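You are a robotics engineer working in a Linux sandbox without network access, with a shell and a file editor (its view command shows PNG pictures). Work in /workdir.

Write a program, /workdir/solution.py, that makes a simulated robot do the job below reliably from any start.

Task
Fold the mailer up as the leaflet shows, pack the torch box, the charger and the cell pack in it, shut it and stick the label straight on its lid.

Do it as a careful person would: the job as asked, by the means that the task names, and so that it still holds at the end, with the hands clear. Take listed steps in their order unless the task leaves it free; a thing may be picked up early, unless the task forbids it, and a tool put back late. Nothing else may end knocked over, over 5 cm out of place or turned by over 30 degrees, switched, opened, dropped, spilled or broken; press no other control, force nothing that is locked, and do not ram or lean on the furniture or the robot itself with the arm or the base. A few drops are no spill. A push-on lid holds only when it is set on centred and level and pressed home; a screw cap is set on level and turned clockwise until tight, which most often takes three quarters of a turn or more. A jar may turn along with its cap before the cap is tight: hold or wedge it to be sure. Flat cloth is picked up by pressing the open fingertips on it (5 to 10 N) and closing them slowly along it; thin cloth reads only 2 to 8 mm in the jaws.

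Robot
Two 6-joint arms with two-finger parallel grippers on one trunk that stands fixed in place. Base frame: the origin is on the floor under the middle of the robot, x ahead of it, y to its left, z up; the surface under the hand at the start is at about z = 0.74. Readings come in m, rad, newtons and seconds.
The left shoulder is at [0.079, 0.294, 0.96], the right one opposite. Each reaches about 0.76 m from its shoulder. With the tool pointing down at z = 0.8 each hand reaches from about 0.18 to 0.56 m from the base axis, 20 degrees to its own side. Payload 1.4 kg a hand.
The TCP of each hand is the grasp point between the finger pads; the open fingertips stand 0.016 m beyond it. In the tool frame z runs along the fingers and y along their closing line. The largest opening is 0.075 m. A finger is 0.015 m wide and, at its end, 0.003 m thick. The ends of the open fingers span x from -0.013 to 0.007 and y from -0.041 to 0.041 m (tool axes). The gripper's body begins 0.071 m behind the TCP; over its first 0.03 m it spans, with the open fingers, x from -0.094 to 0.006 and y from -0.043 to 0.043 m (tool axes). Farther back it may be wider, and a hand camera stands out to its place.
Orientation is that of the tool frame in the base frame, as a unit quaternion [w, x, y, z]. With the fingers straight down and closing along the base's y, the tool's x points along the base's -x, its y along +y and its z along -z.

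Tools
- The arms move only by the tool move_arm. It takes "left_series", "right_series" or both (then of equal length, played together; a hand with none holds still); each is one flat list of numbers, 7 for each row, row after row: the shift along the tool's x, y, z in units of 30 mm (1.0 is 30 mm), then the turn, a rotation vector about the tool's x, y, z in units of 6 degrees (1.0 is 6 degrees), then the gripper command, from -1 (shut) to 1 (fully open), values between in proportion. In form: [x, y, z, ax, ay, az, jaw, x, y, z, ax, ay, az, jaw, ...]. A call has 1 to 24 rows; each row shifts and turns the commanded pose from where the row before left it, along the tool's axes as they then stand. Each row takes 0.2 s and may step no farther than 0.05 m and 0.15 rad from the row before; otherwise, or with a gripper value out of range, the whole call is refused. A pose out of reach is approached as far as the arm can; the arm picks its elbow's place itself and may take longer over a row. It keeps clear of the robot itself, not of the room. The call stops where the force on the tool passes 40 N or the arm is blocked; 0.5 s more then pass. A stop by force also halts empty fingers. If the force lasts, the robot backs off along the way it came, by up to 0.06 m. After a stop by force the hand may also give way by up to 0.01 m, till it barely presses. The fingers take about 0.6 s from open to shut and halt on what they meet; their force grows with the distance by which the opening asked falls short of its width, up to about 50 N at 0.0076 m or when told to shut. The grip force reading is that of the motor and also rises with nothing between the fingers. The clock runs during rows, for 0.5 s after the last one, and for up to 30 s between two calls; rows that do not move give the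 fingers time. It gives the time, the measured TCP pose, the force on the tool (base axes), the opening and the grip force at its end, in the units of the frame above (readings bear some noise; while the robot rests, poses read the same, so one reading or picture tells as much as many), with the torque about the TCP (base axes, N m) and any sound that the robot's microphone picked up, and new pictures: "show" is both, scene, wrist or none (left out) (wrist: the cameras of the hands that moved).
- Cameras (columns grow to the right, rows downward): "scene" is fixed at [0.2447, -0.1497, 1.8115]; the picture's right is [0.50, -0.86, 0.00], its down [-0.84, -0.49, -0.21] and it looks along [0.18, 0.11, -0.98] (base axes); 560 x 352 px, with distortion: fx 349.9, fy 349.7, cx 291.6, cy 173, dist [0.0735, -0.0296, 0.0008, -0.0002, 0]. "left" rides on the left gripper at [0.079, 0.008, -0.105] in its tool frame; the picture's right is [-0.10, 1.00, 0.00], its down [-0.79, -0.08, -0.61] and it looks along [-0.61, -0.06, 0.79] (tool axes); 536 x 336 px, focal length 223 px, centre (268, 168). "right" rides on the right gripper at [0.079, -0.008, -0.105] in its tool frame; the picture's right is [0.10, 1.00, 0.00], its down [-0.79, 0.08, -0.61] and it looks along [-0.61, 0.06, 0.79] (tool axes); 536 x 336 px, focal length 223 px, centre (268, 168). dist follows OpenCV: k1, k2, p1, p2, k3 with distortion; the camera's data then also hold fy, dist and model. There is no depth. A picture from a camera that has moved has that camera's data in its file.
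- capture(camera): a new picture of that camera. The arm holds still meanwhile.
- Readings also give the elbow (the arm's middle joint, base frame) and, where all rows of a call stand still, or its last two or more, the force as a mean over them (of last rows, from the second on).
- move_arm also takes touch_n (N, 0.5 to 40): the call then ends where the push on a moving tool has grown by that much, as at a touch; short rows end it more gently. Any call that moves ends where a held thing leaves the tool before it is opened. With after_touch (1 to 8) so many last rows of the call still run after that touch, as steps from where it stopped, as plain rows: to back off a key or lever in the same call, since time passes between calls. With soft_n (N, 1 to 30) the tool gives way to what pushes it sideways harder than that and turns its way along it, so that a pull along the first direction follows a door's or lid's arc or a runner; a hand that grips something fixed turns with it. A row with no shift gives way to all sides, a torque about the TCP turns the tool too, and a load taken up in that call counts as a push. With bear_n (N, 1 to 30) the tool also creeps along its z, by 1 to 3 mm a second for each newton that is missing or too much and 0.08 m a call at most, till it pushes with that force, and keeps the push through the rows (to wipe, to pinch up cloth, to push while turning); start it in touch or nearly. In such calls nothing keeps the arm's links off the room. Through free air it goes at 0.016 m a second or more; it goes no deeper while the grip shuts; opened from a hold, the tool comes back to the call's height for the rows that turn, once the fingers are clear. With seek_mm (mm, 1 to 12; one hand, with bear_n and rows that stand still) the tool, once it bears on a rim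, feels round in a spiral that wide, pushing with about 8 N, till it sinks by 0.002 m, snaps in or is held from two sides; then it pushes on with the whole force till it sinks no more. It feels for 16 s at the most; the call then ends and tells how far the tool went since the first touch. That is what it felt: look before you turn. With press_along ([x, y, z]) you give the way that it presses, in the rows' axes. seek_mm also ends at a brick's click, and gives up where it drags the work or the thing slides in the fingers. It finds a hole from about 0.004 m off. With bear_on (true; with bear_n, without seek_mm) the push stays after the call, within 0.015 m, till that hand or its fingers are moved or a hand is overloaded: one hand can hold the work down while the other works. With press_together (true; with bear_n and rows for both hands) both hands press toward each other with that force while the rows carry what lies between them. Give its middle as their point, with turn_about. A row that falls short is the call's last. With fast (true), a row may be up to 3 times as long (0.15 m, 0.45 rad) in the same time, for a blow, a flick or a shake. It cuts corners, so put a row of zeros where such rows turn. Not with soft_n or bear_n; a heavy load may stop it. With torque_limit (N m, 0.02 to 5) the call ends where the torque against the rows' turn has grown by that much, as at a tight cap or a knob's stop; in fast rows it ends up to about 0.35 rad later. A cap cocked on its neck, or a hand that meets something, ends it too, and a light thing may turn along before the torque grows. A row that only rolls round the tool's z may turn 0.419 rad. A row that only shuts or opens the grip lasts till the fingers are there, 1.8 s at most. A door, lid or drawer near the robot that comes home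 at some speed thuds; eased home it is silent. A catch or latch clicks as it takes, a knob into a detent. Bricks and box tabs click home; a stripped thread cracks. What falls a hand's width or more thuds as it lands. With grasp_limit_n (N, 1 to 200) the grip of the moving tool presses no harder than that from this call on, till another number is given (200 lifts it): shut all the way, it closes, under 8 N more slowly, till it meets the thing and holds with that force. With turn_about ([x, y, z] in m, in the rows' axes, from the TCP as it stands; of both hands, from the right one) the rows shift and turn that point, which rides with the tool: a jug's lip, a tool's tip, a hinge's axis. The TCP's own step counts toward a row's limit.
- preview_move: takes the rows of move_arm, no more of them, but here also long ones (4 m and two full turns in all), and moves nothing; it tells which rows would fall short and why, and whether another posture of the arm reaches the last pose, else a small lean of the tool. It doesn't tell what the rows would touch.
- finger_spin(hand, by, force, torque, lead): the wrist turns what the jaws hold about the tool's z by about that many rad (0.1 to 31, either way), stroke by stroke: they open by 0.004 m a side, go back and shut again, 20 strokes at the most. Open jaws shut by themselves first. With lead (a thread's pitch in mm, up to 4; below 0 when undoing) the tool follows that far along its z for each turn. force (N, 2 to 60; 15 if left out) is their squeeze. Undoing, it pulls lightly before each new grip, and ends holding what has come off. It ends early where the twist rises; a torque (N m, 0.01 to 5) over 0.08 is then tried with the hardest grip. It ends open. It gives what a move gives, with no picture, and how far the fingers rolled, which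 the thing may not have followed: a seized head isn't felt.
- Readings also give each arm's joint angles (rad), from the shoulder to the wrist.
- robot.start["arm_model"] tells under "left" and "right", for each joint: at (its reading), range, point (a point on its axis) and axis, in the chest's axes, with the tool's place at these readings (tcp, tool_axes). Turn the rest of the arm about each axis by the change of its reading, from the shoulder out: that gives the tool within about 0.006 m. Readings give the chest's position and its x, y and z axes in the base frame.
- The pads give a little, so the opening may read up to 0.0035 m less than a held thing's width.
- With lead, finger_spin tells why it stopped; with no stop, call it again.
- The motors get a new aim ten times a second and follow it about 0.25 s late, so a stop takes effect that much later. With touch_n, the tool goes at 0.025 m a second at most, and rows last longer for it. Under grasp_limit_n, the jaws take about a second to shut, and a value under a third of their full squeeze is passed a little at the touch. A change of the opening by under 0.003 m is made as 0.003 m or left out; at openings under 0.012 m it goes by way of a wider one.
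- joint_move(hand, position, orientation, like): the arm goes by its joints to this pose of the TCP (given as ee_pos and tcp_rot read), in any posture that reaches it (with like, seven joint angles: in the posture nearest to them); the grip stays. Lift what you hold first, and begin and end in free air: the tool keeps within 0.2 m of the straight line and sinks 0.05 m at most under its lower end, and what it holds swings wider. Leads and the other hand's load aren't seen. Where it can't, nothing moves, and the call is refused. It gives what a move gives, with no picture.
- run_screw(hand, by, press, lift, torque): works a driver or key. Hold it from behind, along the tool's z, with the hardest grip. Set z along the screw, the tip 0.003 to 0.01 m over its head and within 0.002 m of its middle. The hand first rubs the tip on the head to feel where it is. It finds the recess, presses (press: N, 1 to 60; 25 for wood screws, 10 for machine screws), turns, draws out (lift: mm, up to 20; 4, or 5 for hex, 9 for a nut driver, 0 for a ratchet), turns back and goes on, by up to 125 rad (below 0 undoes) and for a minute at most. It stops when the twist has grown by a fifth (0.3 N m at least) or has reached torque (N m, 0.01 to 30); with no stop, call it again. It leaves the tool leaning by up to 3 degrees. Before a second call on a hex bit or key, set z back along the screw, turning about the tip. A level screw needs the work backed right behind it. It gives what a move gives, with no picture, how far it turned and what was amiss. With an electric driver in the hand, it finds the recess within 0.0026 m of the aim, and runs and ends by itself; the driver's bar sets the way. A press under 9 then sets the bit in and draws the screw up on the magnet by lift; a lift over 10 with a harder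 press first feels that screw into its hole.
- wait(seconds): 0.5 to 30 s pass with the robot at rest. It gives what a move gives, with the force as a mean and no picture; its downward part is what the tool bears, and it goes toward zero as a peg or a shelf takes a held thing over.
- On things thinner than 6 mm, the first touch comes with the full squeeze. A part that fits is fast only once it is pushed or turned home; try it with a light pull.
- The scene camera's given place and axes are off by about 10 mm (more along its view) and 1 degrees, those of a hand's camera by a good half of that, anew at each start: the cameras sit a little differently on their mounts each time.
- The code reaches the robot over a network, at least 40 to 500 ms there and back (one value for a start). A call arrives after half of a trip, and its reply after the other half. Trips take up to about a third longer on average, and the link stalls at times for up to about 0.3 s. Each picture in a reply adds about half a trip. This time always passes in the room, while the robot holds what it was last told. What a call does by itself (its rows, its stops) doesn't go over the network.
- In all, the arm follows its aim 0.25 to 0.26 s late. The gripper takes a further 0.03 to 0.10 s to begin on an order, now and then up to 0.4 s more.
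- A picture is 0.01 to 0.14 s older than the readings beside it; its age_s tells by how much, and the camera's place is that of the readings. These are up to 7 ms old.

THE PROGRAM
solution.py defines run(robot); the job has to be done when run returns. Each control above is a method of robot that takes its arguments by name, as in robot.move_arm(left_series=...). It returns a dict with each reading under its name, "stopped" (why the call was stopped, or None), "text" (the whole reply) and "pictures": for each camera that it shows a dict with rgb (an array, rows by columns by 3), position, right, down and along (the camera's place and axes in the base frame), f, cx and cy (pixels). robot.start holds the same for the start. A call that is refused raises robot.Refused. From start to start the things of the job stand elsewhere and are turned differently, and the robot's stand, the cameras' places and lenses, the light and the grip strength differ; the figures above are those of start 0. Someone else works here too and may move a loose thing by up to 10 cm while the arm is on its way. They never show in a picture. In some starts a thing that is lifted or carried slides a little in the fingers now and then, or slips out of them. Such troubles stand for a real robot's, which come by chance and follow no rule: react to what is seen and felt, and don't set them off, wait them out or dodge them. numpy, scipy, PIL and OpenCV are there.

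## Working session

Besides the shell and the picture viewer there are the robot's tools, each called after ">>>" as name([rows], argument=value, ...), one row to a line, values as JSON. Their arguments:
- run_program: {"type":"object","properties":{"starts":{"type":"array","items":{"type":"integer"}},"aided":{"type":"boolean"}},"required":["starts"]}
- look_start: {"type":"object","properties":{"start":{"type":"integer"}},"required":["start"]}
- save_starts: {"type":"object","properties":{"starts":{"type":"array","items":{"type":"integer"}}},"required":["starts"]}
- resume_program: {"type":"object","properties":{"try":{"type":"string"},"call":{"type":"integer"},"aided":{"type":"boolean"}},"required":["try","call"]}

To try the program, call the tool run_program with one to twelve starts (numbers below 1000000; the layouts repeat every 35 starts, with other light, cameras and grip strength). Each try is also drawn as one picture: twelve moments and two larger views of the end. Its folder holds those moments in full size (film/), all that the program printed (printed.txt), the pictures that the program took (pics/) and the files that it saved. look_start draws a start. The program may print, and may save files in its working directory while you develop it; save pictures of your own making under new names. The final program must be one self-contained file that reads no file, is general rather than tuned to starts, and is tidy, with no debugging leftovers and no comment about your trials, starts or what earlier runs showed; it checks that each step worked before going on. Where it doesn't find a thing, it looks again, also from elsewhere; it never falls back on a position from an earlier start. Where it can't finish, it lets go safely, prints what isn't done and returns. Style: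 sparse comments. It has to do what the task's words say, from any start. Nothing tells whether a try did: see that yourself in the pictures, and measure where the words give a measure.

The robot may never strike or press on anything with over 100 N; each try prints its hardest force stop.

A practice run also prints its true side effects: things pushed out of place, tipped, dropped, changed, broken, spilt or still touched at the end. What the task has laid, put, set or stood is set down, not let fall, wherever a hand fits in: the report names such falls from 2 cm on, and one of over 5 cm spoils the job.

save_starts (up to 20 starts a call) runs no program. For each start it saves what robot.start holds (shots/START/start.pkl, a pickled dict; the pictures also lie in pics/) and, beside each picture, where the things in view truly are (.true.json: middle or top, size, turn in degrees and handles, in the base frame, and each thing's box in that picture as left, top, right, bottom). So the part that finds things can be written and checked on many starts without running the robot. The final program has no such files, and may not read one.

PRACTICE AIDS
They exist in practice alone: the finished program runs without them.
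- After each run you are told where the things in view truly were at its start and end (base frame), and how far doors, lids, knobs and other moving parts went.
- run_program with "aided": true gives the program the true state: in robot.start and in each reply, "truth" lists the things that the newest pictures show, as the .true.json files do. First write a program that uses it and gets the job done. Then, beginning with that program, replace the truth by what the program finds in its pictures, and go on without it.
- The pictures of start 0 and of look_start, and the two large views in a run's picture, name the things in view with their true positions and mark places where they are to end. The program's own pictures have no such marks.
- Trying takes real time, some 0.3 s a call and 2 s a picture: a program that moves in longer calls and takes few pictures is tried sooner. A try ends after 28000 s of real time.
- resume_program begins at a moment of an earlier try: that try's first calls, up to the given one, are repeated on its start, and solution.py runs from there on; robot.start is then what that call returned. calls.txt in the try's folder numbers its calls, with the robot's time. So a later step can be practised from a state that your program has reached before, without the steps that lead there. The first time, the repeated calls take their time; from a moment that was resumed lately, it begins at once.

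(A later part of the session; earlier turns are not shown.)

```bash
cd /workdir && ls && wc -l *.py
```

```text
cal1.py
cal2.py
cam.py
card.py
clr.py
crop.py
dev.py
devh.py
dry.py
eyes.py
geo.py
job.py
lib.py
m1.py
m2.py
m3.py
m4.py
m5.py
mk.sh
mont.py
old
outl.py
pb.py
pics
pr.sh
rec.py
res.py
resume.py
runs
see.py
shots
solution.py
start0
stats.py
t1.py
t2.py
t3.py
t4.py
ti.py
v
world.py
xl.py
    36 cal1.py
    50 cal2.py
     8 cam.py
    65 card.py
    15 clr.py
     9 crop.py
    39 dev.py
    67 devh.py
    49 dry.py
   143 eyes.py
    16 geo.py
   485 job.py
   282 lib.py
     4 m1.py
     7 m2.py
    26 m3.py
    29 m4.py
    27 m5.py
    14 mont.py
    45 outl.py
    17 pb.py
    20 rec.py
     6 res.py
     2 resume.py
   289 see.py
   908 solution.py
    20 stats.py
    13 t1.py
    20 t2.py
    14 t3.py
    13 t4.py
    20 ti.py
    87 world.py
    74 xl.py
  2919 total
```

```bash
cd /workdir && cat lib.py card.py
```

```text
import numpy as np
import cv2
from scipy.spatial.transform import Rotation as Rot
from scipy.optimize import least_squares

HANDS = ('left', 'right')
SIDE = {'left': 1, 'right': -1}
OTHER = {'left': 'right', 'right': 'left'}
TABLE = 0.74
TIP, PALM = np.array([0.003, 0, 0.016]), np.array([0.003, 0, -0.071])
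DOWN = np.diag([-1., 1., -1.])
EX, EY, EZ = np.eye(3)
rad, deg = np.radians, np.degrees
norm = np.linalg.norm
cv2.setNumThreads(1)


def vec(*a):
    return np.array(a, float)


def unit(v):
    return np.asarray(v, float) / norm(v)


def rot(v):
    return cv2.Rodrigues(np.asarray(v, float))[0]


def rotvec(R):
    return Rot.from_matrix(R).as_rotvec()


def frame(p, R=np.eye(3)):
    T = np.eye(4)
    T[:3, :3], T[:3, 3] = R, p
    return T


def inv(T):
    return frame(-T[:3, :3].T @ T[:3, 3], T[:3, :3].T)


def apply(T, pts):
    return np.asarray(pts, float) @ T[:3, :3].T + T[:3, 3]


def blend(A, B, s):
    return frame(A[:3, 3] + s * (B[:3, 3] - A[:3, 3]), A[:3, :3] @ rot(s * rotvec(A[:3, :3].T @ B[:3, :3])))


def about(point, turn):
    R = rot(turn)
    return frame(point - R @ point, R)


def twist(x):
    return frame(x[:3], rot(x[3:6]))


def flat(x, y, yaw, z=TABLE):
    return frame([x, y, z], rot(EZ * yaw))


def heading(T):
    return np.arctan2(T[1, 0], T[0, 0])


def spread(A, B):
    """How far a hand's corners lie apart in two poses."""
    corners = vec([0, 0, 0.016], [-0.09, 0, -0.08], [0.09, 0, -0.12])
    return norm(apply(A, corners) - apply(B, corners), axis=1).max()


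def wrap(a):
    return (a + np.pi) % (2 * np.pi) - np.pi


def ori(back, lean_back=0, lean_side=0):
    """Fingers down with their slanted side toward `back`, then swung toward it and to its left (degrees)."""
    return rot(EZ * rad(back)) @ rot(EX * rad(lean_side)) @ rot(-EY * rad(lean_back)) @ DOWN


# Arm geometry; joints are (azimuth, shoulder, elbow, wrist pitch, wrist yaw, roll).
UPPER, FORE, FORE_TILT, WRIST = 0.264, np.hypot(0.245, 0.06), np.arctan2(0.06, 0.245), 0.074
HAND = vec(0.044, 0, 0.1663)
TOOL0 = vec([0, 0, 1], [0, 1, 0], [-1, 0, 0])
Q_LO = vec(-2.5, -1.535, 0.30, -1.535, -1.535, -2.059)
Q_HI = vec(2.5, 2.059, 3.054, 1.535, 1.535, 2.059)


def shoulder(hand):
    return vec(0.06, 0.3 * SIDE[hand], 0.96)


def links(hand, q):
    """Elbow, wrist pitch point, wrist centre and tool frame."""
    A = rot(EZ * q[0])
    a = q[1] + q[2] - np.pi / 2
    elbow = shoulder(hand) + A @ vec(0.02 + UPPER * np.sin(q[1]), 0, UPPER * np.cos(q[1]))
    pitch = elbow + A @ vec(np.cos(a - FORE_TILT), 0, -np.sin(a - FORE_TILT)) * FORE
    R = A @ rot(EY * (a + q[3]))
    centre = pitch + R[:, 0] * WRIST
    R = R @ rot(EZ * q[4]) @ rot(EX * q[5]) @ TOOL0
    return elbow, pitch, centre, frame(centre + R @ HAND, R)


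def fk(hand, q):
    return links(hand, q)[3]


def ik(hand, T):
    """Joint angles and their least margin to a limit (below 0: out of reach)."""
    R = T[:3, :3]
    w = T[:3, 3] - R @ HAND - shoulder(hand)
    az = np.arctan2(w[1], w[0])
    M = rot(-EZ * az) @ R @ TOOL0.T
    yaw = np.arcsin(np.clip(M[1, 0], -1, 1))
    pitch = np.arctan2(-M[2, 0], M[0, 0])
    roll = np.arctan2(-M[1, 2], M[1, 1])
    x = np.hypot(w[0], w[1]) - 0.02 - WRIST * np.cos(pitch)
    z = w[2] + WRIST * np.sin(pitch)
    d = np.hypot(x, z)
    c = (d * d - UPPER ** 2 - FORE ** 2) / (2 * UPPER * FORE)
    bend = np.arccos(np.clip(c, -1, 1))
    q1 = np.arctan2(x, z) - np.arctan2(FORE * np.sin(bend), UPPER + FORE * np.cos(bend))
    q2 = bend + FORE_TILT
    q = vec(az, q1, q2, wrap(pitch - (q1 + q2 - np.pi / 2)), yaw, roll)
    margin = min((q - Q_LO).min(), (Q_HI - q).min())
    return q, min(margin, 6 * (UPPER + FORE - d))


def mounting(hand, flaws):
    return frame(flaws[6:9]) @ about(shoulder(hand), flaws[9:12])


def bent(hand, T, change):
    """The pose T with the joints changed."""
    q = ik(hand, T)[0]
    return fk(hand, q + change) @ inv(fk(hand, q)) @ T


STIFF = vec(80, 80, 80, 10, 10, 10)


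def forcing(hand, T, force, point):
    """The command under which the soft arm rests at T while `point` (tool frame) pushes with `force`."""
    q = ik(hand, T)[0]
    J = np.array([apply(fk(hand, q + d), point) - apply(fk(hand, q), point) for d in np.eye(6) * 1e-4]) / 1e-4
    return bent(hand, T, J @ force / STIFF)


# Balls (x, y, z, radius) that fill the hand and a shut finger, in the tool frame, and the wrist, about its centre.
HAND_BALLS = vec([-10, 32, -82, 15], [-10, 0, -84, 15], [-10, -32, -82, 15], [-86, 33, -80, 13], [-86, 0, -82, 13],
                 [-86, -33, -80, 13], [-48, 0, -98, 33], [-44, 0, -135, 35], [90, 0, -127, 15], [56, 0, -104, 14]) / 1000
FINGER_BALLS = vec([4, 2, 13, 3], [-9, 2, 13, 3], [1, 4, 0, 5], [-22, 4, 0, 4], [0, 6, -16, 7], [-19, 6, -16, 6],
                   [-37, 5, -16, 5], [-3, 9, -35, 9], [-28, 8, -35, 8], [-52, 7, -35, 7], [-6, 12, -58, 12],
                   [-38, 11, -58, 11], [-70, 10, -58, 10]) / 1000
WRIST_BALLS = vec([0, 0, 13, 33], [0, 0, 45, 33], [4, 0, 76, 32], [-22, 0, 72, 32], [-71, 0, 7, 49]) / 1000


def placed(T, balls):
    return np.c_[apply(T, balls[:, :3]), balls[:, 3]]


def body(hand, T, jaw=0):
    """The balls that fill an arm."""
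    q = ik(hand, T)[0]
    elbow, pitch, centre, _ = links(hand, q)
    W = frame(centre, rot(EZ * q[0]) @ rot(EY * (q[1] + q[2] + q[3] - np.pi / 2)))
    finger = FINGER_BALLS + [0, jaw / 2, 0, 0]
    fore = [[*(pitch + s * (elbow - pitch)), 0.035] for s in (0.25, 0.5, 0.75, 1)]
    return np.vstack([placed(T, np.vstack([finger, finger * [1, -1, 1, 1], HAND_BALLS])), placed(W, WRIST_BALLS), fore])


def gap(a, b):
    return (norm(a[..., None, :3] - b[:, :3], axis=-1) - a[..., 3:] - b[:, 3]).min(axis=(-2, -1))


def trunk_gap(T):
    """Room left between a hand and the robot's platform."""
    body, camera = apply(T, [[-0.044, 0, -0.075], [0.079, 0, -0.105]])
    return min(max(body[0] - 0.225, body[2] - 0.97, abs(body[1]) - 0.49), max(camera[0] - 0.2, camera[2] - 0.86),
               *(norm(camera - shoulder(h)) - 0.115 for h in HANDS))


class Stuck(Exception):
    pass


class Rig:
    """Leads the hands by their true poses; `flaws` are the joints' offsets and the shift of each arm's foot."""

    def __init__(self, robot):
        self.robot, self.clicks = robot, 0
        self.note(robot.start)
        self.flaws = {h: np.zeros(12) for h in HANDS}
        self.cmd = {h: self.pose(h) for h in HANDS}
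        self.jaw = {h: self.width(h) for h in HANDS}

    def note(self, reply):
        self.last, self.pictures = reply, dict(reply.get('pictures') or {})
        self.clicks += sum(line.count('click') for line in reply['text'].splitlines() if 'heard' in line)
        return reply

    def wait(self, seconds):
        return self.note(self.robot.wait(seconds=seconds))

    def reading(self, hand):
        w, x, y, z = self.last[hand + '_tcp_rot']
        return frame(self.last[hand + '_ee_pos'], Rot.from_quat([x, y, z, w]).as_matrix())

    def truly(self, hand, T):
        return mounting(hand, self.flaws[hand]) @ bent(hand, T, self.flaws[hand][:6])

    def as_read(self, hand, T):
        return bent(hand, inv(mounting(hand, self.flaws[hand])) @ T, -self.flaws[hand][:6])

    def pose(self, hand):
        return self.truly(hand, self.reading(hand))

    def reach(self, hand, T):
        T = self.as_read(hand, T)
        return min(trunk_gap(T), ik(hand, T)[1] / 5)

    def width(self, hand):
        return self.last[hand + '_width']

    def force(self, hand):
        return np.array(self.last[hand + '_ft_force'])

    def play(self, paths, tries=2, **options):
        """paths: hand -> equally long lists of (pose, opening)."""
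        n = len(next(iter(paths.values())))
        size = int(np.ceil(n / np.ceil(n / 24)))
        for i in range(0, n, size):
            call = dict(options)
            for hand, path in paths.items():
                rows, T = [], self.as_read(hand, self.cmd[hand])
                for U, jaw in path[i:i + size]:
                    D = inv(T) @ self.as_read(hand, U)
                    shift, turn = D[:3, 3], rotvec(D[:3, :3])
                    step = np.r_[shift, turn] / max(1, norm(shift) / 0.049, norm(turn) / 0.149)
                    rows += [*(step[:3] / 0.03), *(deg(step[3:]) / 6), np.clip(jaw / 0.0375 - 1, -1, 1)]
                    T = T @ twist(step)
                call[hand + '_series'] = [float(v) for v in rows]
                self.cmd[hand], self.jaw[hand] = U, jaw
            self.note(self.robot.move_arm(**call))
            if self.last['stopped']:
                self.cmd = {h: self.pose(h) for h in HANDS}
                break
            if 'short by' in self.last['text']:
                off = sum(np.array([spread(T, self.pose(h)) for T, _ in path[i:i + size]]) for h, path in paths.items())
                done = i + len(off) - int(np.argmin(off[::-1]))
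                for hand, path in paths.items():
                    self.cmd[hand], self.jaw[hand] = path[done - 1]
                if done < n and tries:
                    return self.play({h: path[done:] for h, path in paths.items()}, tries - 1, **options)
                break
        return self.last

    def move(self, step=0.03, turn=0.12, rest=0, left=None, right=None, **options):
        """Straight legs through waypoints, each a pose or (pose, opening); two hands keep in step."""
        ways = {h: w if isinstance(w, list) else [w] for h, w in (('left', left), ('right', right)) if w is not None}
        now = {h: (self.cmd[h], self.jaw[h]) for h in ways}
        paths = {h: [] for h in ways}
        for k in range(max(map(len, ways.values()))):
            goal, n = {}, 1
            for h, w in ways.items():
                g = w[min(k, len(w) - 1)]
                goal[h] = g if isinstance(g, tuple) else (g, now[h][1])
                D = inv(now[h][0]) @ goal[h][0]
                n = max(n, int(np.ceil(max(norm(D[:3, 3]) / step, norm(rotvec(D[:3, :3])) / turn))))
            for h in ways:
                paths[h] += [(blend(now[h][0], goal[h][0], (i + 1) / n), goal[h][1]) for i in range(n)]
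            now = goal
        for h in ways:
            paths[h] += [now[h]] * rest
        return self.play(paths, **options)

    def go(self, hand, way, **options):
        return self.move(**{hand: way}, **options)


# The mailer: panel -> (parent, hinge point, way out from the hinge, outline), flat, in mm; u is right, v toward the lid.
def box(u0, u1, v0, v1):
    return [(u0, v0), (u1, v0), (u1, v1), (u0, v1)]


def blank():
    panels = {'floor': (None, (0, 61.5), (0, -1), box(-98.3, 98.3, -61.5, 61.5)),
              'F': ('floor', (0, -61.5), (0, -1), box(-95, 95, -123.5, -61.5)),
              'B': ('floor', (0, 61.5), (0, 1), box(-95, 95, 61.5, 124.2)),
              'lid': ('B', (0, 124.2), (0, 1), box(-87, 87, 124.2, 244)),
              'tuck': ('lid', (0, 244), (0, 1), [(82, 244), (82, 283), (76, 295), (64, 302),
                                                 (-64, 302), (-76, 295), (-82, 283), (-82, 244)])}
    ear = vec([95, 65], [148, 65], [151, 68], [151, 107], [127, 120.5], [95, 123])
    wing = vec([87, 127], [100, 131], [112, 140], [125, 156], [140, 179], [140, 221], [87, 239])
    for s, n in ((-1, 'L'), (1, 'R')):
        for name, parent, outline in ((n + 'o', 'floor', box(98.3, 161.4, -62.5, 62.5)),
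                                      (n + 't', n + 'o', box(161.4, 168.1, -60, 60)),
                                      (n + 'i', n + 't', [(168.1, -59), (228.5, -56.5), (228.5, 56.5), (168.1, 59)]),
                                      (f'e{n}B', 'B', ear), (f'e{n}F', 'F', ear * [1, -1]), ('w' + n, 'lid', wing)):
            outline = np.array(outline, float)
            panels[name] = (parent, (s * outline[0, 0], 0), (s, 0), outline * [s, 1])
    return {k: (p, vec(*h, 1.5) / 1000, np.cross(vec(*d, 0), EZ), np.c_[o, np.full(len(o), 1.5)] / 1000)
            for k, (p, h, d, o) in panels.items()}


PANELS = blank()
NAMES = list(PANELS)


def fold(angles):
    """Each panel's motion from the flat blank, for hinge angles in degrees."""
    out = {None: np.eye(4)}
    for name, (parent, point, axis, _) in PANELS.items():
        out[name] = out[parent] @ about(point, axis * rad(angles.get(name, 0)))
    del out[None]
    return out


def frames(M, angles):
    return M @ np.array(list(fold(angles).values()))


CORNERS = np.array([o[np.linspace(0, len(o) - 0.01, 8).astype(int)] for *_, o in PANELS.values()])
OUTLINES = CORNERS[..., :2]


def card_gap(balls, M, angles):
    """The room between each ball and each panel."""
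    back = np.linalg.inv(frames(M, angles))
    p = np.einsum('kij,...j->...ki', back[:, :3, :3], balls[..., :3]) + back[:, :3, 3]
    edge = np.roll(OUTLINES, -1, 1) - OUTLINES
    d = p[..., None, :2] - OUTLINES
    along = np.clip((d * edge).sum(-1) / ((edge * edge).sum(-1) + 1e-12), 0, 1)
    side = edge[..., 0] * d[..., 1] - edge[..., 1] * d[..., 0]
    outside = (side > 0).any(-1) & (side < 0).any(-1)
    beside = norm(d - along[..., None] * edge, axis=-1).min(-1) * outside
    return np.hypot(beside, p[..., 2] - 0.0015) - 0.0015 - balls[..., 3:]


def block_gap(balls, P, size):
    """The room between each ball and a block that stands at P."""
    p = np.abs(apply(inv(P), balls[..., :3]) - EZ * size[2] / 2) - np.array(size) / 2
    return norm(np.maximum(p, 0), axis=-1) - balls[..., 3]
```

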